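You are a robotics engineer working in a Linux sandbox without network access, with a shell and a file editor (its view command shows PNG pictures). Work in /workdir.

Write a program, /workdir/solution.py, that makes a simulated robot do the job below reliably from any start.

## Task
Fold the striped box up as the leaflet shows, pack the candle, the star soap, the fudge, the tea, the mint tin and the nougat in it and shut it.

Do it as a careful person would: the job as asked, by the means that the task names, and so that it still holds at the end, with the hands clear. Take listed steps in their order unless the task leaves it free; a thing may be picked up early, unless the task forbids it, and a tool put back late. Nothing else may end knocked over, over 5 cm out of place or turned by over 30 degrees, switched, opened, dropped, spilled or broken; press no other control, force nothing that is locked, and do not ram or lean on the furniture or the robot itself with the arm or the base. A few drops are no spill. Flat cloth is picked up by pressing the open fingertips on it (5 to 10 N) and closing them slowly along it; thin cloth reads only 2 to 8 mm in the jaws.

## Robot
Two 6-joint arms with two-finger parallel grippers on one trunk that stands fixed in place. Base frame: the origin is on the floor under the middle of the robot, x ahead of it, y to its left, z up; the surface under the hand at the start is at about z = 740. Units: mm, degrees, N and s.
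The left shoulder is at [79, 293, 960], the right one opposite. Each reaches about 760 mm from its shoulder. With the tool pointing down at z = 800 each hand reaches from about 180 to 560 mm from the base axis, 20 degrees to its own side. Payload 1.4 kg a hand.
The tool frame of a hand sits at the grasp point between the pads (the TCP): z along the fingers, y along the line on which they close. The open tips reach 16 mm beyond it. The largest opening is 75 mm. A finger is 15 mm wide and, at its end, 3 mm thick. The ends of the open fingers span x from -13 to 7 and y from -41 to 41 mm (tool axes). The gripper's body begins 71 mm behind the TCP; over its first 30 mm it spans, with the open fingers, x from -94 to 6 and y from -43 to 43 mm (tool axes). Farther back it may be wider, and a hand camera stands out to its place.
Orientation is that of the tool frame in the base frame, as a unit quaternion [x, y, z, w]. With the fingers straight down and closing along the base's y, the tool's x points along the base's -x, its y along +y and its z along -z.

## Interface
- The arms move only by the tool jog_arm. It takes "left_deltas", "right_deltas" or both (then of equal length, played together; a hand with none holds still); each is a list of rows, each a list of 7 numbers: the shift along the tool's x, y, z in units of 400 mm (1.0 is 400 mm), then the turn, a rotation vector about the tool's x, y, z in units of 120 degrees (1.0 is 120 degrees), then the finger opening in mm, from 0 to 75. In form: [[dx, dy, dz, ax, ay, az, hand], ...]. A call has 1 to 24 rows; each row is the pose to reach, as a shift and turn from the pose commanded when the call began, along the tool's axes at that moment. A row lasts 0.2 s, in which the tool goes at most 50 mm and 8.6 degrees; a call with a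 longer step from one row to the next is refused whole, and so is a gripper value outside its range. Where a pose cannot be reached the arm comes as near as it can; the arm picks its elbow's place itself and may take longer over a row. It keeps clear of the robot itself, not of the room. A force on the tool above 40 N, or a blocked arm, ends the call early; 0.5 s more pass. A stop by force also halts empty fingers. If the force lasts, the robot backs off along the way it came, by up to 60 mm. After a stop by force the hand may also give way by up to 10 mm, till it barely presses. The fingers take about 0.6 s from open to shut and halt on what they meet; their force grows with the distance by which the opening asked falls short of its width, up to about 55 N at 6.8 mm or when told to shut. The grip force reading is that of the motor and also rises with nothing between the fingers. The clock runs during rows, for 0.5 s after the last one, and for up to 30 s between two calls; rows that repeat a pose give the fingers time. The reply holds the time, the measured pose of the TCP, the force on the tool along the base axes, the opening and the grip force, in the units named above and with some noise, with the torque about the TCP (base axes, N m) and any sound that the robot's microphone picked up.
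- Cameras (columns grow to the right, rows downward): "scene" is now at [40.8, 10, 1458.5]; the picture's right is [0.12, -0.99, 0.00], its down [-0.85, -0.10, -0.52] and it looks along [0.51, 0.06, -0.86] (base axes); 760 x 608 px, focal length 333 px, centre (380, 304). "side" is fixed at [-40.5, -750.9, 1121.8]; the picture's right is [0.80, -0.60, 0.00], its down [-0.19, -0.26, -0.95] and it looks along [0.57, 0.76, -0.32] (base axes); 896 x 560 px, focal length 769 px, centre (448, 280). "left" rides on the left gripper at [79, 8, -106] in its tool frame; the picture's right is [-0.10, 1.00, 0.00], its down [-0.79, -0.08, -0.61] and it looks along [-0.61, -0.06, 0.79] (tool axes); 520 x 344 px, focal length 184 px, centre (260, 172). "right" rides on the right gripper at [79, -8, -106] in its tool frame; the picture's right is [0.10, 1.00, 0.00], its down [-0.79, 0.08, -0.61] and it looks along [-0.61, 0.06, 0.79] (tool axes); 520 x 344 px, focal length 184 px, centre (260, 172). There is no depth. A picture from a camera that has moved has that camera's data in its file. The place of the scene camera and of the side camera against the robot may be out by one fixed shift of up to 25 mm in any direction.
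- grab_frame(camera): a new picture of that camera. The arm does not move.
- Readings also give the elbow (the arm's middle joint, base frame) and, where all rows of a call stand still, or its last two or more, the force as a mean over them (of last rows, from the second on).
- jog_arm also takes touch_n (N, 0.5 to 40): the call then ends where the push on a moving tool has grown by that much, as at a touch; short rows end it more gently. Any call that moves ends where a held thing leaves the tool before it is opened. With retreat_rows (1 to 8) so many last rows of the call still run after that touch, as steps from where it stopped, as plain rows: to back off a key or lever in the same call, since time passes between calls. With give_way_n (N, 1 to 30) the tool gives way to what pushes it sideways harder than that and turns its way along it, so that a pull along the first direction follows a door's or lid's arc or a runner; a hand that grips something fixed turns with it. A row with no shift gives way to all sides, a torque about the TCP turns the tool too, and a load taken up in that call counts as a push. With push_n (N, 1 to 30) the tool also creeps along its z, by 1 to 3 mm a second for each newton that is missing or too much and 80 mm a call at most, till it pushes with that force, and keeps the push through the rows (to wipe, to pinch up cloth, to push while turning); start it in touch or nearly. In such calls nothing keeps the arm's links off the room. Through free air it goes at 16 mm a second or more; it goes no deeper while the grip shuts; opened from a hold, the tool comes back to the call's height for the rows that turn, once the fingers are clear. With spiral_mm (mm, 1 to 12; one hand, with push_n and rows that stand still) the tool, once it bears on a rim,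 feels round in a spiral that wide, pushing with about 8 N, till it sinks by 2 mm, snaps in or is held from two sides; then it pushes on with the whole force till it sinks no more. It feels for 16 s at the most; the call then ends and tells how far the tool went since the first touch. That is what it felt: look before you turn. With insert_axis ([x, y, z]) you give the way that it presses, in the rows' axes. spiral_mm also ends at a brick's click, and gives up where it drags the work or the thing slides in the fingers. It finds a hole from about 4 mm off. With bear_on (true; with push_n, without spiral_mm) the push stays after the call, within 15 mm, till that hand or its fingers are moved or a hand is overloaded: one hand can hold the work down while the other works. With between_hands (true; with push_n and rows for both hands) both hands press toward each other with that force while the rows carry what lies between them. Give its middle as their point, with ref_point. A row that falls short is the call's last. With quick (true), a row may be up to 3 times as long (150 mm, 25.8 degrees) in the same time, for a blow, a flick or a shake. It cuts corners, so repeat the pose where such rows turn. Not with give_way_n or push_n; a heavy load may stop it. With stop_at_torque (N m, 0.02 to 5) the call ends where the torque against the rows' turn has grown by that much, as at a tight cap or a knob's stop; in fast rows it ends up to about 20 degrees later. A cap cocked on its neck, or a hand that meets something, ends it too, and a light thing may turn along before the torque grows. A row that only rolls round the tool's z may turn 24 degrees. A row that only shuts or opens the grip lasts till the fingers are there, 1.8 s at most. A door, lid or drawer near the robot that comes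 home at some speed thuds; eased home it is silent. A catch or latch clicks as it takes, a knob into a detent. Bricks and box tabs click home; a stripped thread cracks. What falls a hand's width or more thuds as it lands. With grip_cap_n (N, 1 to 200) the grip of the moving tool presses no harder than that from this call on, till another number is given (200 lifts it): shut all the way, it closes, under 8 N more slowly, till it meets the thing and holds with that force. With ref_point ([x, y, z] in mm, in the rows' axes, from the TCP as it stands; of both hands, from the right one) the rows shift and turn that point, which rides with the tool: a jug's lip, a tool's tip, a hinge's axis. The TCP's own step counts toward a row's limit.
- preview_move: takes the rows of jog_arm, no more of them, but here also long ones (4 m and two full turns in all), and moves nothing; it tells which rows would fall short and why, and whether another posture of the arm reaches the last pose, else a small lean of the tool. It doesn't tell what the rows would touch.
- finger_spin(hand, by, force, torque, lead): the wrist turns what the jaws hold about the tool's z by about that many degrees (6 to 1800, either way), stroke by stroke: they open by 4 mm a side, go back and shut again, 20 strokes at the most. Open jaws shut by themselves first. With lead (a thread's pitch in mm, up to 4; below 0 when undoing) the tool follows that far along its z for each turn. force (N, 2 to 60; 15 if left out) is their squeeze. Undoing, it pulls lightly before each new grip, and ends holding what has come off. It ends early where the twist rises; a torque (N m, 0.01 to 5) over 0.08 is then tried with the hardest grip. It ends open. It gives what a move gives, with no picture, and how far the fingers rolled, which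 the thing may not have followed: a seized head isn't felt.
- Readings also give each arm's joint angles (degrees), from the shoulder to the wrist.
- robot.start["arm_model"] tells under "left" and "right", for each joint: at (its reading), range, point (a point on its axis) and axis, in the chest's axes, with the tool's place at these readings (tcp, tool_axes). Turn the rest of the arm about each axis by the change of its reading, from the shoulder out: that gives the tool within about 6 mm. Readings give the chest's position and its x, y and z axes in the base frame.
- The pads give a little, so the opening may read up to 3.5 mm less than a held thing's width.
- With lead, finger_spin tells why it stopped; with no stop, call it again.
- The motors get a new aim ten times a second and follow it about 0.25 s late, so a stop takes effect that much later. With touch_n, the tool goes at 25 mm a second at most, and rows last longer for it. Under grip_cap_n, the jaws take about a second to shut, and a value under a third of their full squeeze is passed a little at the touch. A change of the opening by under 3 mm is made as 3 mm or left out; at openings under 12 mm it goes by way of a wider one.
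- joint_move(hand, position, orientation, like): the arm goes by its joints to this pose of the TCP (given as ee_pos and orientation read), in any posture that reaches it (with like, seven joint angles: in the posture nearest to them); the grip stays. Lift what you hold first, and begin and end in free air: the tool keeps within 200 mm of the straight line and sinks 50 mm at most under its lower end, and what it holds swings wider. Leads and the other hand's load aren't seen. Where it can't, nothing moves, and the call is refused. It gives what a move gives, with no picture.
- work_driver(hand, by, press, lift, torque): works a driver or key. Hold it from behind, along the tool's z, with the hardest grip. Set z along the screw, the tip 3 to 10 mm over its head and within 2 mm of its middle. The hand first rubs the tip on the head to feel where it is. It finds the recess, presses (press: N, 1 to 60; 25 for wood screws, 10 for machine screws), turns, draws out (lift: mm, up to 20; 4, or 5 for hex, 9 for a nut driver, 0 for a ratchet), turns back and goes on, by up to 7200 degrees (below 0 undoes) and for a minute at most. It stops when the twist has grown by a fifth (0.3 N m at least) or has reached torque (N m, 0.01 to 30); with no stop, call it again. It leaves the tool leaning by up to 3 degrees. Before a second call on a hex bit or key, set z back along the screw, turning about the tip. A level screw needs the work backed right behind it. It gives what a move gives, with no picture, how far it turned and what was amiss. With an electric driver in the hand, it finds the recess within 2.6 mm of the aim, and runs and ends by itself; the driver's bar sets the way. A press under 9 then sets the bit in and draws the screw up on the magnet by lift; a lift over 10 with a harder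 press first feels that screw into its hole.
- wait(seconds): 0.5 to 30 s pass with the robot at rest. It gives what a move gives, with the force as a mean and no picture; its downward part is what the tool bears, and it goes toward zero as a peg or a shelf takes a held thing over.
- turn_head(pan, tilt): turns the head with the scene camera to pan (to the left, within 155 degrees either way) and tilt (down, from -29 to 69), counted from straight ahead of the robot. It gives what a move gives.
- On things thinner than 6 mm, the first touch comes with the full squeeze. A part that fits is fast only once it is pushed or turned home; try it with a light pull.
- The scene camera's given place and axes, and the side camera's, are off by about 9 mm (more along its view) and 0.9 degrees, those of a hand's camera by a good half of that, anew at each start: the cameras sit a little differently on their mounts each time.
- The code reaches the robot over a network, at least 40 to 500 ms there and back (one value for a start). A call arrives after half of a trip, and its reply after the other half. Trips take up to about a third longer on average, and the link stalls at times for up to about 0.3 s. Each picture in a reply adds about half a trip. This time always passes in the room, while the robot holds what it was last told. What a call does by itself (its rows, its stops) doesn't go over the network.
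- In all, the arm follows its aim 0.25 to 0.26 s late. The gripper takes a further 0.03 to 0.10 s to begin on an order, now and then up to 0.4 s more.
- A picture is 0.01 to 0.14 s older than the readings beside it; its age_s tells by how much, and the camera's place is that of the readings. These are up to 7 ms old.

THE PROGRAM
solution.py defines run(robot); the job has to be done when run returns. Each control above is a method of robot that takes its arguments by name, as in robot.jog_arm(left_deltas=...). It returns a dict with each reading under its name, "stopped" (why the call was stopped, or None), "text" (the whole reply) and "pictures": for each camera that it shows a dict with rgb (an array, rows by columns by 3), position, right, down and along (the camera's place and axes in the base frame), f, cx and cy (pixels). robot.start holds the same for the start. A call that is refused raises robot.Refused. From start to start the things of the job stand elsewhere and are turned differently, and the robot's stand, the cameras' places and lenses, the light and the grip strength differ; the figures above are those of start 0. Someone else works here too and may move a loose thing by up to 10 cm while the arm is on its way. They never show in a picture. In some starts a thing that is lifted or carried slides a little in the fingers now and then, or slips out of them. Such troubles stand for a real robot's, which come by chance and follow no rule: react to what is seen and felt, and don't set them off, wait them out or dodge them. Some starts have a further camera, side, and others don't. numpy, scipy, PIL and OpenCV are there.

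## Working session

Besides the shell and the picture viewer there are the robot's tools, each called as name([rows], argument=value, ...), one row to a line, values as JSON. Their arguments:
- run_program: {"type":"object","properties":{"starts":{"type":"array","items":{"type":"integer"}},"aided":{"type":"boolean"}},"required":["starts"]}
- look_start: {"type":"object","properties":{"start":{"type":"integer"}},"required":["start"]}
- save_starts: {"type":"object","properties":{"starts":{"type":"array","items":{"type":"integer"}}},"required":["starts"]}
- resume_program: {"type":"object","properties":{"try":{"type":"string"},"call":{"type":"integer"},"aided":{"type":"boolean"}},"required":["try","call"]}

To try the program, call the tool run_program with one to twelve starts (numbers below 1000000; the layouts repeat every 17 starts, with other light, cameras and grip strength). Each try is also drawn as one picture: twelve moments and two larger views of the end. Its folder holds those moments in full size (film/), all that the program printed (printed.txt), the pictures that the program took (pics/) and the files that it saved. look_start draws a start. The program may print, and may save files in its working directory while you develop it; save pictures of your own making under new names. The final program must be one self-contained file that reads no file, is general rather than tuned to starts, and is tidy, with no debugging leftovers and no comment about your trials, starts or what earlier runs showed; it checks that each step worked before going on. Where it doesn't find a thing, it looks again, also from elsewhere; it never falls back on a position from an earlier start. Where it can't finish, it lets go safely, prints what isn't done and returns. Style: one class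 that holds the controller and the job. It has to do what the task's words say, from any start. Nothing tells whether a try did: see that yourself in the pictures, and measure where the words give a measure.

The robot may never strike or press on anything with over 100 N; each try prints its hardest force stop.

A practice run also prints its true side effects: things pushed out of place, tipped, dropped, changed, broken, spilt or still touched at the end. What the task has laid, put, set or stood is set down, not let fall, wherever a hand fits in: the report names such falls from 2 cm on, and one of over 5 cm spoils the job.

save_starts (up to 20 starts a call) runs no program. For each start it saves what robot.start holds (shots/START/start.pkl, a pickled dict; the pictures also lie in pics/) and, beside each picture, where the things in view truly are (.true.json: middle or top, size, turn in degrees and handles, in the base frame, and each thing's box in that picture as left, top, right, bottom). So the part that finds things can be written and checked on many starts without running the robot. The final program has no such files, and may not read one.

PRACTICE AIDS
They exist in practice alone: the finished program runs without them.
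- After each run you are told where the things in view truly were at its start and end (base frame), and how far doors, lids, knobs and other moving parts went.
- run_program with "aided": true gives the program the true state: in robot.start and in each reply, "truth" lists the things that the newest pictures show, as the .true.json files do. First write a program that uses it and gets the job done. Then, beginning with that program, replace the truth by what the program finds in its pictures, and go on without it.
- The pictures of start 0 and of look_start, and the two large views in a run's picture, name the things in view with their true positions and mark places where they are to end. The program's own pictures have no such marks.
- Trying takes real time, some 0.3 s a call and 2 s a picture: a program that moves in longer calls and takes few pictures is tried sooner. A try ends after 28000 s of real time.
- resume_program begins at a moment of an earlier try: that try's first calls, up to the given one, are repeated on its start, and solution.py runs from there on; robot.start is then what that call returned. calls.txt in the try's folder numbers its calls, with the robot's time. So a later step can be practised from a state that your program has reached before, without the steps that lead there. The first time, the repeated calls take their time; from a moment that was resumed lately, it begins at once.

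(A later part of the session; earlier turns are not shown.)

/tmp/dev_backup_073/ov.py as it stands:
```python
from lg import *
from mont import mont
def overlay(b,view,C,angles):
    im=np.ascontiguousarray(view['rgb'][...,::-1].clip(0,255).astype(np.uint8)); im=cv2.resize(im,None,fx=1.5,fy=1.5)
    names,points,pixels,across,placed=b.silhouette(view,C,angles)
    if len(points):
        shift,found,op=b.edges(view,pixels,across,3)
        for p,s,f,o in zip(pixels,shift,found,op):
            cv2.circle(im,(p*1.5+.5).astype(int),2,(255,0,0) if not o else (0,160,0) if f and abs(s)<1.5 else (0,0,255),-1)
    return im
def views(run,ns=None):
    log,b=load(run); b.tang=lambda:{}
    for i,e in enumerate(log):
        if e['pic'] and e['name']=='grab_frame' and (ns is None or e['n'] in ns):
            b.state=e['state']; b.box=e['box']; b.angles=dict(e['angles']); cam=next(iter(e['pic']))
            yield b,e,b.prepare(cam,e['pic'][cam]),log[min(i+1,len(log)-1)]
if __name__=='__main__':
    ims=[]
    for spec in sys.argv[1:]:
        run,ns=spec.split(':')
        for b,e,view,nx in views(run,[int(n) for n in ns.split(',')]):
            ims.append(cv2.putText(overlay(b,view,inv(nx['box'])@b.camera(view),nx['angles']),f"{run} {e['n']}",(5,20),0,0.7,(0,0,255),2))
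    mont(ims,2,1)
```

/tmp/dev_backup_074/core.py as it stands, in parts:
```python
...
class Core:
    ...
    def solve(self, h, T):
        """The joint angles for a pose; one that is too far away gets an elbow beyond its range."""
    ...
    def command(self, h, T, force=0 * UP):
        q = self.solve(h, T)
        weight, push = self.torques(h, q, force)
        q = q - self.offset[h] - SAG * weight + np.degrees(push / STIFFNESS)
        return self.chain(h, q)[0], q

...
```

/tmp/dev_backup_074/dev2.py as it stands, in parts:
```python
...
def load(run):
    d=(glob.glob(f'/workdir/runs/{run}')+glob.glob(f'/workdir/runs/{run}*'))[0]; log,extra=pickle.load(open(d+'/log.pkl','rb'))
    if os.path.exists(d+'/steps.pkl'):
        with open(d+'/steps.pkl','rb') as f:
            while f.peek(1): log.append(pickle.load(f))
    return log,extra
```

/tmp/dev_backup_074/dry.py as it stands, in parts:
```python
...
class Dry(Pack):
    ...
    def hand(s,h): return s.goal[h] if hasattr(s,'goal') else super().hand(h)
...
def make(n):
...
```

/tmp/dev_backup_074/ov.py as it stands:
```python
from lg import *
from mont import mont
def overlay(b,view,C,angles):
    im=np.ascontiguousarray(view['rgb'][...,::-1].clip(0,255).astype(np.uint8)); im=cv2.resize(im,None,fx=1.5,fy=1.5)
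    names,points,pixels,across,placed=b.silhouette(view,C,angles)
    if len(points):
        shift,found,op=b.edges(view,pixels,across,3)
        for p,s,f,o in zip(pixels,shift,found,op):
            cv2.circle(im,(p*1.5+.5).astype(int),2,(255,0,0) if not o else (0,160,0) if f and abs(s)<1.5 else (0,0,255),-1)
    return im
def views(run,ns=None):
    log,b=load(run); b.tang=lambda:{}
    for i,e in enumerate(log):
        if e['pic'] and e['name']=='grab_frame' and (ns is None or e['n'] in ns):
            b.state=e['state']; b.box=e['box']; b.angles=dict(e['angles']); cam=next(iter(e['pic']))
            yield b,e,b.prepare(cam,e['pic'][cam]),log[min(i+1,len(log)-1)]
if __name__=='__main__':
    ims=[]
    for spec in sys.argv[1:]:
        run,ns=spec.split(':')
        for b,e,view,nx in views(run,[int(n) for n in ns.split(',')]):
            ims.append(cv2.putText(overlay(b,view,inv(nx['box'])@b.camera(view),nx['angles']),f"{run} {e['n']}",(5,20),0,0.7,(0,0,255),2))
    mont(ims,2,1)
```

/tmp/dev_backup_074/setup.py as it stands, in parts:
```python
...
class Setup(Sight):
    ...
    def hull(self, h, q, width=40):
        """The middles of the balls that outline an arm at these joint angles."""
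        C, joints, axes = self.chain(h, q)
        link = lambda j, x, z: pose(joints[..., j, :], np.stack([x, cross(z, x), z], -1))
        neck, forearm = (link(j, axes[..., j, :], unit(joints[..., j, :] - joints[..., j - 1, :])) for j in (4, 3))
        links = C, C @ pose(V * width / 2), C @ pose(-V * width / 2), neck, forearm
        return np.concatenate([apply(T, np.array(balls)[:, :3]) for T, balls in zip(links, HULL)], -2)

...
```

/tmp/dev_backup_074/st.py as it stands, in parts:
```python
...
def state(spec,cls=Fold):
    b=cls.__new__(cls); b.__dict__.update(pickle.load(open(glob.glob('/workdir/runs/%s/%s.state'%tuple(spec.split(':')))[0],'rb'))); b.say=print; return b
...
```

```bash
cd /workdir; cat dev/pack.py dev/dev2.py; cat solution.py; cat dev/S; cat dev/ed.py
```

```text
from lid import *
from functools import partial


class Pack(Lid):
    def in_box(self, point):
        return (abs(apply(inv(self.box), point)[:2]) < (88, 68)).all()

    def ground(self, point):
        """The height of what a treat stands on at this place."""
        on_board = cv2.pointPolygonTest(self.board.astype(np.float32), tuple(map(float, point[:2])), False) > 0
        return TABLE + (CARD if self.in_box(point) else BOARD if on_board else 0)

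    def spot(self, view, name):
        """Where a picture shows a treat, by the colour and size of its top; or None."""
        treat, C, rgb = TREATS[name], self.camera(view), blur(view["rgb"], 0.7)
        colour, light = np.log(rgb[..., ::2] / rgb[..., 1:2]) - self.tint[view["camera"]][0], rgb.max(2)
        mask = ((colour > treat.low) & (colour < treat.high)).all(2) & (light > 0.2 * self.tint[view["camera"]][1])
        count, labels, stats, _ = cv2.connectedComponentsWithStats(cv2.dilate(mask.astype(np.uint8), disc(1)))
        best = 0.55, None
        for label in np.nonzero(stats[1:, 4] > 50)[0] + 1:
            blob = mask & (labels == label)
            top = (blob & (light > 0.75 * np.percentile(light[blob], 75))).astype(np.uint8)
            outline = max(cv2.findContours(cv2.morphologyEx(top, cv2.MORPH_CLOSE, disc(2)), cv2.RETR_EXTERNAL, cv2.CHAIN_APPROX_NONE)[0], key=len)[:, 0]
            sight, z = rays(view, C, outline), TABLE + BOARD
            if sight[:, 2].max() > -0.2 or outline.min() < 2 or (outline > 2 * view["centre"] - 2).any():
                continue
            for _ in range(2):
                points = C[:3, 3] + sight * (z + treat.height - C[2, 3]) / sight[:, 2:]
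                z = self.ground(points.mean(0))
            hull = cv2.convexHull(points[:, :2].astype(np.float32))
            shape = cv2.moments(hull)
            miss = abs(np.log(shape["m00"] / treat.area + 1e-9))
            middle = np.array([shape["m10"], shape["m01"]]) / max(shape["m00"], 1)
            if miss < best[0] and min(np.linalg.norm(middle - centre) for centre in (self.board.mean(0), self.box[:2, 3])) < 260:
                if treat.corners == 5:
                    across = np.angle((((points[:, :2] - middle) @ (1, 1j)) ** 5).sum(), deg=True) / 5 + 90
                else:
                    _, (a, b), turn = cv2.minAreaRect(hull)
                    across = turn + 90 * (a > b)
                best = miss, Find(np.r_[middle, z], across)
        return best[1]

    def note_treats(self, camera):
        """Takes a picture, keeps the places of the treats that it shows and returns their names."""
        view = self.look(camera)
        found = {name: find for name in TREATS if (find := self.spot(view, name))}
        self.treats.update(found)
        return found

    def seek(self, name):
        """Looks for a treat from the head, and then with the left hand from above the board and the box."""
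        self.park("left")
        if name in self.note_treats("scene"):
            return
        for middle in self.board.mean(0), self.box[:2, 3]:
            outward = heading(middle - self.arm["left"]["base"][:2])
            for turn in 180, 110, 250:
                T = place([*middle, TABLE + 150] - 60 * towards(outward), stance(outward + turn, 20, outward))
                if self.reachable("left", T):
                    self.swing("left", T, grip=75)
                    if name in self.note_treats("left"):
                        return
        raise Trouble(f"the {name} wasn't found")

    @staticmethod
    def drop_way(name, lean, tilt=0):
        """From above down into a treat's place in the box."""
        T = treat_hold(name, np.r_[TREATS[name].slot, CARD + 0.5], 270, lean, tilt)
        return [pose(UP * 68) @ T, T]

    def treat_ways(self, name):
        """How the left hand takes a treat where it lies, and how it sets it down in the box."""
        foot, across = self.treats[name]
        homeward = heading(self.arm["left"]["base"] - foot)
        headings = across + 90 + np.arange(0, 360, 360 / (TREATS[name].corners or 24))
        others = KDTree([0 * UP] + [find.foot for other, find in self.treats.items() if other != name])
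        for spare, tilt, lean in product((32, 0), (0, 10, -10, 20, -20), (20, 26, 32, 38, 43)):
            put = self.drop_way(name, lean, tilt)
            for camera in sorted(headings, key=lambda camera: abs(wrap(camera - homeward + 25))):
                T = treat_hold(name, foot, camera, lean, tilt)
                take = [pose(UP * 25) @ T @ pose([0, 0, -50]), pose(UP * 25) @ T, T]
                fingertips = apply(T, [TIP + 33 * V, TIP - 33 * V])
                if others.query(fingertips)[0].min() > spare and all(self.reachable("left", P) for P in take + [self.box @ P for P in put]):
                    return take, put
        raise Trouble(f"the {name} is out of reach")

    def fetch(self, name):
        width = TREATS[name].width
        take, put = self.treat_ways(name)
        for _ in range(4):
            self.swing("left", take[0], grip=62)
            if name not in self.note_treats("left"):
                raise Trouble(f"the {name} isn't where it was")
            take, put = self.treat_ways(name)
            if steps(self.goal["left"], take[0], 15, 20) == 1:
                break
        self.locate("scene", {"back": 6}, 6)
        self.move("left", take, step=15, rest=1)
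        self.move("left", take[-1], grip=0, rest=6, grip_cap_n=15)
        self.rep("gripped " + name, "left")
        if abs(self.state["left_width"] - width) > 8:
            raise Trouble(f"the {name} wasn't gripped")
        self.carrying = True
        self.move("left", take[1::-1], step=20)
        self.swing("left", self.box @ put[0])
        self.go("left", put[1], step=12, rest=1)
        self.rep("put", "left")
        self.carrying = False
        self.go("left", put[1], grip=self.state["left_width"] + 8, rest=2, grip_cap_n=200)
        self.go("left", put[0], step=20, rest=1)
        self.note_treats("left")
        self.lies(name)

    def pack(self, name):
        self.seek(name)
        if not self.in_box(self.treats[name].foot):
            self.fetch(name)
        if not self.in_box(self.treats[name].foot):
            raise Trouble(f"the {name} isn't in the box")

    def pack_strays(self):
        """Makes sure that no treat lies outside the box."""
        self.park("left")
        self.note_treats("scene")
        for name in TREATS:
            if not self.in_box(self.treats[name].foot):
                self.pack(name)

    # The job

    def let_go(self):
        """Frees both hands, whatever they hold or press on."""
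        opening, self.carrying = 12 if self.carrying else 55, False
        for h in sorted(HANDS, key=lambda h: -self.tip(h)[2]):
            with suppress(Trouble, self.robot.Refused):
                if h == "left" and self.box is not None and self.box[2, 2] < 0.99:
                    self.move(h, level(self.box) @ self.here(h), force=[0 * UP], turn=4)
            with suppress(Trouble, self.robot.Refused):
                if 0.4 < self.state[h + "_width"] < 45:
                    self.move(h, self.hand(h), force=[0 * UP], grip=self.state[h + "_width"] + opening, rest=4, grip_cap_n=200)
                self.goal[h], self.load[h] = self.hand(h), np.zeros(3)
                if self.tip(h)[2] < TABLE + 200:
                    self.move(h, self.goal[h] @ pose([0, 0, -30]), step=12)
            for _ in range(2):
                with suppress(Trouble, self.robot.Refused):
                    self.back_off(h)
        self.box = self.box if self.box is None else level(self.box)

    def attempt(self, step, states, tries=4):
        """Does a step; after trouble it lets go, looks at which of these states the box is in, and does the step anew."""
        self.caution = dict.fromkeys(self.caution, 0)
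        for count in range(tries):
            try:
                if count:
                    self.find_again(states)
                return step()
            except (Trouble, self.robot.Refused) as trouble:
                self.say("TROUBLE", trouble, self.ta(), self.tb())
                self.let_go()
                if count == tries - 1:
                    raise

    def agenda(self):
        """What is to be done, in order, with the states that each step may leave the box in."""
        swung = lambda *names: [{name: angle} for name in names for angle in (0, 30, 60, 85)]
        yield "prepare the work", self.prepare_work, ()
        for end in sorted(("near", "far"), key=lambda end: end != self.first_side()):
            yield f"raise the {end} side", partial(self.raise_side, end), swung(end + " side")
        yield "set the sides upright", self.set_sides, swung("near side", "far side")
        yield "bend the inner wall", self.bend_inner_wall, swung("inner")
        for end in "near", "far":
            yield f"fold the {end} front ear", partial(self.fold_front_ear, end), swung(end + " front ear")
        yield "raise the front wall", self.raise_front_wall, FRONT_STATES[:2]
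        yield "roll and lock the inner wall", self.close_front, FRONT_STATES
        for end in "far", "near":
            yield f"fold the {end} back ear", partial(self.fold_back_ear, end), swung(end + " back ear")
        yield "raise the back wall", self.raise_back_wall, swung("back")[:3]
        for end in "near", "far":
            yield f"crease the {end} wing", partial(self.crease_wing, end), [dict(back=35) | state for state in swung(end + " wing")]
        yield "crease the flap", self.crease_flap, [dict(back=back) | state for state in swung("flap") for back in (18, 35)]
        yield "set the box down", self.set_box_down, swung("back")[:2]
        for name in TREATS:
            yield f"pack the {name}", partial(self.pack, name), ()
        yield "check that all is packed", self.pack_strays, ()
        yield "shut the lid", self.shut_lid, LID_STATES
        yield "take the hands away", self.clear_hands, LID_STATES
import glob,pickle,os,sys,time,traceback
import numpy as np
from sight import *
np.set_printoptions(precision=1,suppress=True,linewidth=220)
TN={'right side':'near side','left side':'far side','right front ear':'near front ear','left front ear':'far front ear','right back ear':'near back ear','left back ear':'far back ear','front wall':'front','wall top':'top','inner wall':'inner','back wall':'back','lid':'lid','lid flap':'flap','right lid wing':'near wing','left lid wing':'far wing'}
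SH=lambda k:''.join(w[0] for w in k.split()) if ' ' in k else k
def dev(Base):
  class Dev(Base):
    def __init__(s,robot,resume=None):
        s.log=[]; s.n=0; s.clicks=0; s.carrying=False; s.treats={}; s.truth={}; s.f=open('log.txt','a'); s.robot=robot; s.state=robot.start
        if resume: s.__dict__.update(pickle.load(open(glob.glob('/workdir/runs/%s/%s.state'%tuple(resume.split(':')))[0],'rb')))
        else: super().__init__(robot)
        s.caution={'body':0,'other arm':0}
        if not hasattr(s,'optics'): s.optics={}
        s.upd(robot.start)
    def keep(s,name):
        pickle.dump({k:v for k,v in s.__dict__.items() if k not in('robot','log','f','state')},open(f'{name}.state','wb'))
    def say(s,*a): print(f"{s.n} {s.state['t']:.0f}s",*[f'{x:.1f}' if isinstance(x,float) and abs(x)>=1.01 else x for x in a],file=s.f,flush=True)
    def upd(s,r):
        for t in r.get('truth',[]): s.truth[t['name'].replace('striped box ','')]=t
    def call(s,name,**k):
        try: r=super().call(name,**k)
        except s.robot.Refused as e: s.say('REFUSED',name,e); raise
        s.n+=1; s.upd(r)
        extra=[l for l in r['text'].split('\n') if not l.startswith(('left_','right_','chest','head','t:','taken','stops so far')) and 'joints allow' not in l]
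        if extra: s.say('   #',str(extra)[:150])
        s.append(dict(name=name,n=s.n,pic=r.get('pictures'),state={a:b for a,b in s.state.items() if a not in('pictures','truth','text')},ang=s.tang(),box=s.box,angles=dict(s.angles),tb=s.truth.get('striped box')))
        return r
    def append(s,e):
        with open('steps.pkl','ab') as f: pickle.dump(e,f)
    def save(s): pickle.dump((s.log,{k:getattr(s,k,None) for k in ('offset','mount','head','tint','arm','free','clear','board','edge')}),open('log.pkl','wb'))
    def snap(s,cam): s.look(cam)
    def lies(s,name):
        if name in s.truth:
            t=s.truth[name]; B=s.truth['striped box']; s.say("  lies",name, apply(inv(pose(B["centre"], rot("z", B["yaw"]))), t["centre"]), t["tilt"], s.tb())
    def short(s,k): return SH(k)
    def tang(s): return {TN.get(k,k):t['now'] for k,t in s.truth.items() if 'now' in t}
    def ta(s): return ' '.join(f'{SH(k)}={v:.0f}' for k,v in s.tang().items() if abs(v)>1.5)
    def tb(s):
        t=s.truth.get('striped box'); return t and f"[{t['centre'][0]:.0f} {t['centre'][1]:.0f} {t['centre'][2]-741:.0f} y{t['yaw']:.0f} t{t['tilt']}]"
    def rep(s,tag,h='right'):
        tip=apply(inv(s.box),s.tip(h)); G=apply(s.here(h),[0,0,16])
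        s.say(tag,'tip',tip,'e',tip-G,'F',(s.box[:3,:3].T@s.force(h)).round(),'w',s.state[h+'_width'],s.state[h+'_grasp_force'],s.ta(),s.tb())
  return Dev
def runner(Base,job,resume=None):
    def run(robot):
        b=dev(Base)(robot,resume)
        try: job(b)
        except Exception: b.say(' | '.join(l.strip()[-110:] for l in traceback.format_exc().split('\n') if 'File' in l or l[:1].isalpha())[-520:])
        finally: b.save()
    return run

def agenda(lo=0,hi=99):
    def job(b):
        for i,(what,step,panels) in enumerate(b.agenda()):
            if lo<=i<hi:
                b.attempt(step,panels); b.keep(str(i+1)); b.say('DONE',what,b.ta(),b.tb())
    return job

def load(run):
    d=(glob.glob(f'/workdir/runs/{run}')+glob.glob(f'/workdir/runs/{run}*'))[0]; log,extra=pickle.load(open(d+'/log.pkl','rb'))
    if os.path.exists(d+'/steps.pkl'):
        with open(d+'/steps.pkl','rb') as f:
            while f.peek(1): log.append(pickle.load(f))
    return log,extra
import sys; sys.path.insert(0,'/workdir/dev')
from dev2 import *
from pack import *
run=runner(Pack,agenda(0))
#!/bin/bash
# summary of runs: troubles, stops and the last line
for d in /workdir/runs/$1*; do echo "== $(basename $d) strokes $(grep -c ' stroke ' $d/log.txt) brings $(grep -c ' bring ' $d/log.txt)"
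 (grep -E "TROUBLE|REFUSED|Trouble|Error|  # " $d/log.txt | grep -v -E "held thing left|heard: click" | head -${2:-6}; grep DONE $d/log.txt | tail -1) | sort -n -s -k1,1 | sed -E 's/ +/ /g; s/\[ /[/g; s/File "[^"]*\/([a-z0-9]+).py", line/\1/g; s/Traceback .most recent call last.: //' | cut -c1-${3:-190}; done
def edit(path,*pairs):
    s=open('/workdir/dev/'+path).read()
    for a,b in zip(pairs[::2],pairs[1::2]):
        if isinstance(a,tuple):
            i=s.index(a[0]); j=s.index(a[1],i+1) if a[1] else len(s); s=s[:i]+b+s[j:]
        else:
            assert s.count(a)==1,(path,s.count(a),a); s=s.replace(a,b)
    open('/workdir/dev/'+path,'w').write(s)
```

```bash
cd /workdir; grep -n -E "TROUBLE|  # |DONE crease|see right" runs/074_start50/log.txt | tail -22 | cut -c1-200; cat dev/ov.py; cat dev/dry.py
```

```text
67:361 733s    # ['stopped in row 1 (left hand): the held thing left the tool; the commanded pose is now the measured one']
71:373 752s    # ['heard: click, click']
75:385 775s   see right 0.98 150 [-1.3  2.   0.2] -0.6 nbe -4>-1~1(-1) fbe -3>-1~1(-1)
79:397 809s   see right 0.99 144 [-1.3  1.6 -0.2] -0.9
83:408 847s   see right 0.99 95 [-2.1 -0.5 -0.1] -0.8
86:421 885s   see right 0.98 178 [-0.4  1.7 -0.5] 0.1
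94:448 964s   see right 0.94 119 [-6.6  2.5 -2.2] 0.5 back 30>30~1(-0)
97:456 984s DONE crease the near wing front=90 top=86 ns=90 fs=89 inner=95 nfe=90 ffe=90 nw=86 fbe=84 nbe=86 [428 -140 28 y149 t24]
99:461 999s   see right 0.88 150 [ 2.4  1.9 -2.3] -0.1 back 30>29~1(-0)
102:469 1020s DONE crease the far wing front=90 top=85 ns=89 fs=89 inner=95 nfe=90 ffe=90 fw=86 nw=86 fbe=84 nbe=86 [321 -110 26 y138 t22]
104:474 1034s   see right 0.60 99 [-0.5 -2.8 -0.3] -0.0 back 29>35~0(-0)
107:480 1051s    # ['the right forearm leant on something, up to 10 N', 'stopped in row 3 (right hand): the arm was blocked; the commanded pose is now the measured one']
108:482 1053s TROUBLE stopped in row 3 (right hand): the arm was blocked; the commanded pose is now the measured one front=90 top=85 ns=89 fs=89 inner=95 nfe=90 ffe=90 flap=132 fw=86 nw=86 fbe=84 nbe=
109:484 1056s    # ['right hand out of reach, approached as far as the arm can: row 2 (row 2: the arm would meet the other arm; short by 6.0 mm and 0.0 degrees)', 'the r
110:485 1057s    # ['the right forearm leant on something, up to 12 N']
111:486 1058s    # ['the right forearm leant on something, up to 12 N']
113:497 1086s   see right 0.93 195 [-0.7  1.  -0. ] -1.3 back 15>17~1(20) flap 70>68~1(69)
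115:504 1103s   see right 0.94 100 [-3.6  0.8 -0.2] -0.1 back 17>18~1(20)
118:512 1124s DONE crease the flap front=90 top=84 ns=89 back=20 fs=89 inner=97 nfe=90 ffe=90 flap=80 fw=86 nw=86 fbe=85 nbe=85 [356 -85 0 y168 t0]
128:540 1178s    # ['stopped in row 5 (left hand): the held thing left the tool; the commanded pose is now the measured one']
129:542 1180s TROUBLE stopped in row 5 (left hand): the held thing left the tool; the commanded pose is now the measured one front=90 top=82 ns=89 back=19 fs=89 inner=97 nfe=90 ffe=90 flap=80 fw=86 nw
163:644 1395s   see right 0.89 205 [-1.   6.1  1.3] -0.8 back 83>82~1(90) lid 99>96~1(92) flap 88>88~24(88)
# overlay of the model (red: before, green: after the fit) on logged pictures: python dev/ov.py RUN:n ...
import sys; sys.path.insert(0,'/workdir/dev')
from dry import *
from dev2 import load
ims=[]; b=make(0); cache={}
for a in sys.argv[1:]:
    run,n=a.split(':'); n=int(n)
    if run not in cache: cache[run]=load(run.replace('_','_start'))
    log,extra=cache[run]; b.__dict__.update(extra)
    i=[k for k,e in enumerate(log) if e['n']==n][0]; e=log[i]
    cam=list(e['pic'])[0]; b.state=e['state']; v=b.prepare(cam,e['pic'][cam])
    im=np.ascontiguousarray(e['pic'][cam]['rgb'][...,::-1]).copy()
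    for s,col in (e,(0,0,255)),(log[min(i+1,len(log)-1)],(0,160,0)):
        b.angles=s['angles']; P=project(v,inv(s['box'])@b.camera(v),b.card_points())
        for p in P: cv2.circle(im,tuple(int(x) for x in np.clip(p,-999,9999)),1,col,-1)
    if cam=='scene':
        c=np.clip(P.mean(0),(130,86),(630,520)).astype(int); im=cv2.resize(im[c[1]-86:c[1]+86,c[0]-130:c[0]+130],(520,344),interpolation=cv2.INTER_CUBIC)
    cv2.putText(im,a,(5,335),0,0.6,(0,255,255),2); ims.append(im)
ims+=[ims[0]*0]*(len(ims)%2)
cv2.imwrite('/workdir/v/a.png',np.vstack([np.hstack(ims[k:k+2]) for k in range(0,len(ims),2)]))
# dry run of the planning on the layouts: python dev/dry.py N [N..]  (N or RUN:state)
import sys,pickle,json,glob,time,traceback; sys.path.insert(0,'/workdir/dev')
from pack import *
np.set_printoptions(precision=0,suppress=True,linewidth=200)
class R:
    class Refused(Exception): pass
class Dry(Pack):
    def say(s,*a):
        if a[0] in('route','tight swing'): s.out.append((s.what,)+a)
    def rep(s,*a): pass
    snap=lies=rep
    def sync(s,h): pass
    def calibrate(s,p): pass
    def survey(s):
        for h in HANDS: s.park(h)
    def play(s,rows,grips=None,**o):
        for h,r in rows.items():
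            if not r: continue
            s.sent[h]=r[-1]; s.grip[h]=((grips or {}).get(h) or [s.grip[h]])[-1]
        s.clicks+=2*(o.get('grip_cap_n')==40)
        for h in HANDS:
            s.state[h+'_width']=s.grip[h] or (6 if h=='left' else 1.4); s.state[h+'_wrist_force']=-s.load[h]; s.state[h+'_grasp_force']=20
            if h=='left' and s.what.startswith('pack') and not s.grip[h]: s.state['left_width']=TREATS[s.what[9:]].width
    def hand(s,h): return s.goal[h] if hasattr(s,'goal') else super().hand(h)
    def find_box(s,states=()): s.survey()
    def press(s,h,T,f): s.move(h,T); return T
    def locate(s,h,free=None,loose=0,states=()): return dict(sigma=dict.fromkeys(PANELS,1))
    def slide(s,holds,stands,most):
        T,stands=s.longest_hold(holds,stands); s.box=stands[-1]
    def note_treats(s,cam):
        if s.what.startswith('pack') and s.grip['left'] not in (62,75) and cam=='left':
            n=s.what[9:]; s.treats[n]=Find(apply(s.box,[*TREATS[n].slot,1.5]),0)
        return s.treats
def make(n):
    st=pickle.load(open(f'/workdir/shots/{n}/start.pkl','rb')); r=R(); r.start=st; b=Dry(r); b.out=[]; b.what=''
    view=b.prepare('scene',st['pictures']['scene']); T={t['name']:t for t in json.load(open(glob.glob(f'/workdir/shots/{n}/pics/*scene*.true.json')[0]))['things']}
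    b.prepare('right',st['pictures']['right']); fit=b.find_blank(view); B=T.get('striped box')
    b.box=level(b.camera(view)@inv(fit['C'])) if fit else pose([*B['centre'][:2],TABLE],rot('z',B['yaw']))
    b.chart(view)
    for k in TREATS:
        f=b.spot(view,k)
        b.treats[k]=f or Find(np.r_[b.board.mean(0),TABLE+9],0)
    b.state=dict(st); return b
if __name__=='__main__':
  for n in sys.argv[1:]:
    t=time.time(); b=make(int(n.split(":")[0])%17); res='ok'
    if ':' in n:
        S=pickle.load(open(glob.glob(f'/workdir/runs/{n.split(":")[1]}_start{n.split(":")[0]}/1.state')[0],'rb'))
        b.__dict__.update({k:S[k] for k in ('offset','edge','board','box')})
        for k in 'free','clear': m=S[k]<=0; setattr(b,k,3*np.float32(distance_transform_edt(~m)-distance_transform_edt(m)))
    for what,step,_ in b.agenda():
        b.what=what
        try: b.caution=dict.fromkeys(b.caution,0); step()
        except Trouble as e: res=f'FAIL {what}: {e}'; break
    print('==',n,f'edge {b.edge:.0f}',res,f'{time.time()-t:.0f}s')
    print('   '+' | '.join(f"{''.join(w[0] for w in o[0].split() if w!='the')} "+(f"{o[4][0]:.0f},{o[4][1]:.0f},{o[5]%360:.0f} s{o[9]:.0f} t{o[11]:.0f}" if o[1]=='route' else f"TIGHT {o[2][0]} {o[3]:.0f}") for o in b.out if o[1]=='route' or o[3]<-3),flush=True)
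```

```bash
cd /workdir; sed -n 122,145p runs/074_start50/log.txt | cut -c1-210; cat > /tmp/g.py <<'EOF_PY'
import sys; sys.path.insert(0,'/workdir/dev')
from dry import *
from dev2 import load
b=make(0); log,extra=load('074_start50'); b.__dict__.update(extra)
for e in log:
    if 476<=e['n']<=487:
        b.state=e['state']; T=[b.hand(h) if 0 else Core.hand(b,h) for h in HANDS]
        out=[]
        for mode in 'cmd','true':
            a,c=(b.hull(h,b.command(h,t)[1] if mode=='cmd' else b.solve(h,t),b.state[h+'_width']) for h,t in zip(HANDS,T))
            D=np.linalg.norm(a[:,None]-c[None],axis=-1)-HULL_RADII[:,None]-HULL_RADII
            out+=[mode,round(D.min(),1),np.unravel_index(D.argmin(),D.shape)]
        print(e['n'],e['name'],*out)
print(extra['offset'])
EOF_PY
python /tmp/g.py
```

```text
525 1147s gripped candle tip [  28.  -315.7   15.1] e [ 0.2 -0.8  0.4] F [1. 0. 0.] w 37.3 9.9 front=90 top=82 ns=89 back=19 fs=89 inner=97 nfe=90 ffe=90 flap=80 fw=86 nw=86 fbe=84 nbe=85 [356 -85 0 y168 t0]
528 1154s put tip [-42.9  27.5   9.8] e [ 0.1 -1.   2. ] F [-0. -0.  1.] w 37.0 9.3 front=90 top=82 ns=89 back=19 fs=89 inner=97 nfe=90 ffe=90 flap=80 fw=86 nw=86 fbe=84 nbe=85 [356 -85 0 y168 t0]
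531 1158s   lies candle [-42.1  24.8  11. ] 0 [356 -85 0 y168 t0]
531 1158s DONE pack the candle front=90 top=82 ns=89 back=19 fs=89 inner=97 nfe=90 ffe=90 flap=80 fw=86 nw=86 fbe=84 nbe=85 [356 -85 0 y168 t0]
537 1168s   see scene 0.89 243 [-0.1 -0.3  0.1] -0.0 back 15>16~2(19)
539 1176s gripped star soap tip [ -26.8 -300.6   15.4] e [0.  0.1 0.6] F [1. 0. 1.] w 26.0 13.4 front=90 top=82 ns=89 back=19 fs=89 inner=97 nfe=90 ffe=90 flap=80 fw=86 nw=86 fbe=84 nbe=85 [356 -85 0 y168 t0]
540 1178s    # ['stopped in row 5 (left hand): the held thing left the tool; the commanded pose is now the measured one']
542 1180s TROUBLE stopped in row 5 (left hand): the held thing left the tool; the commanded pose is now the measured one front=90 top=82 ns=89 back=19 fs=89 inner=97 nfe=90 ffe=90 flap=80 fw=86 nw=86 fbe=84 nbe
550 1190s   see scene 0.88 243 [ 0.4 -0.1  0.2] -0.2
554 1194s   see scene 0.89 243 [-0.6 -0.2  0.2] -0.2 back 17>17~1(19)
556 1202s gripped star soap tip [  -5.3 -314.1   15.9] e [ 0.5 -0.1  1.2] F [ 0. -0.  0.] w 26.0 11.2 front=90 top=82 ns=89 back=19 fs=89 inner=97 nfe=90 ffe=90 flap=80 fw=86 nw=86 fbe=84 nbe=85 [356 -85 0 y168
559 1210s put tip [42.9 18.6 10.1] e [-0.1  0.1  2.4] F [ 1. -0.  2.] w 26.0 11.5 front=90 top=82 ns=89 back=19 fs=89 inner=97 nfe=90 ffe=90 flap=80 fw=86 nw=86 fbe=84 nbe=85 [356 -85 0 y168 t0]
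562 1213s   lies star soap [42.9 24.4 10. ] 0 [356 -85 0 y168 t0]
562 1213s DONE pack the star soap front=90 top=82 ns=89 back=19 fs=89 inner=97 nfe=90 ffe=90 flap=80 fw=86 nw=86 fbe=84 nbe=85 [356 -85 0 y168 t0]
568 1224s   see scene 0.90 245 [0.7 0.  0.1] 0.2 back 17>18~2(19)
570 1232s gripped fudge tip [  23.4 -236.4   15.6] e [ 0.4 -0.5  0.9] F [ 1. -0.  2.] w 25.5 12.6 front=90 top=82 ns=89 back=19 fs=89 inner=97 nfe=90 ffe=90 flap=80 fw=86 nw=86 fbe=84 nbe=85 [356 -85 0 y168 t0]
573 1239s put tip [ 0.9 31.4 11.2] e [ 0.9 -0.1  3.5] F [ 2. -1.  5.] w 25.5 12.6 front=90 top=82 ns=89 back=19 fs=89 inner=97 nfe=90 ffe=90 flap=80 fw=86 nw=86 fbe=84 nbe=85 [356 -85 0 y168 t0]
576 1242s   lies fudge [ 2.6 31.2 10. ] 0 [356 -85 0 y168 t0]
576 1242s DONE pack the fudge front=90 top=82 ns=89 back=19 fs=89 inner=97 nfe=90 ffe=90 flap=80 fw=86 nw=86 fbe=84 nbe=85 [356 -85 0 y168 t0]
584 1258s   see scene 0.88 238 [0.  0.1 0.1] 0.1 back 18>17~2(19)
586 1265s gripped tea tip [ -44.  -239.7   16.1] e [ 0.2 -0.7  1.4] F [ 1. -0.  1.] w 37.7 10.6 front=90 top=82 ns=89 back=19 fs=89 inner=97 nfe=90 ffe=90 flap=80 fw=86 nw=86 fbe=84 nbe=85 [356 -85 0 y168 t0]
589 1274s put tip [-43.  -24.4   9.7] e [-0.  -0.9  2. ] F [-0. -0.  2.] w 37.7 10.8 front=90 top=82 ns=89 back=19 fs=89 inner=97 nfe=90 ffe=90 flap=80 fw=86 nw=86 fbe=84 nbe=85 [356 -85 0 y168 t0]
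592 1277s   lies tea [-41.7 -25.2  11. ] 0 [356 -85 0 y168 t0]
592 1277s DONE pack the tea front=90 top=82 ns=89 back=19 fs=89 inner=97 nfe=90 ffe=90 flap=80 fw=86 nw=86 fbe=84 nbe=85 [356 -85 0 y168 t0]
476 jog_arm cmd 233.1 (np.int64(24), np.int64(13)) true 230.7 (np.int64(24), np.int64(13))
477 jog_arm cmd 248.0 (np.int64(24), np.int64(13)) true 245.9 (np.int64(24), np.int64(13))
478 jog_arm cmd 9.8 (np.int64(24), np.int64(27)) true -1.5 (np.int64(24), np.int64(27))
479 jog_arm cmd 9.8 (np.int64(24), np.int64(27)) true -1.5 (np.int64(24), np.int64(27))
480 jog_arm cmd 7.2 (np.int64(24), np.int64(27)) true -4.3 (np.int64(24), np.int64(27))
481 joint_move cmd 7.5 (np.int64(24), np.int64(27)) true -4.1 (np.int64(24), np.int64(27))
482 joint_move cmd 7.0 (np.int64(24), np.int64(27)) true -4.6 (np.int64(24), np.int64(27))
483 jog_arm cmd 7.0 (np.int64(24), np.int64(27)) true -4.7 (np.int64(24), np.int64(27))
484 jog_arm cmd 3.9 (np.int64(24), np.int64(27)) true -7.5 (np.int64(24), np.int64(27))
485 joint_move cmd 3.9 (np.int64(24), np.int64(27)) true -7.5 (np.int64(24), np.int64(27))
486 joint_move cmd 5.3 (np.int64(24), np.int64(27)) true -6.0 (np.int64(24), np.int64(27))
487 jog_arm cmd 43.9 (np.int64(24), np.int64(27)) true 33.7 (np.int64(24), np.int64(27))
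{'left': array([-0.4,  0. , -1. , -0.1, -3.8,  3.3]), 'right': array([ 1.2, -0.8, -0.4, -2. , -0.1, -3.3])}
```

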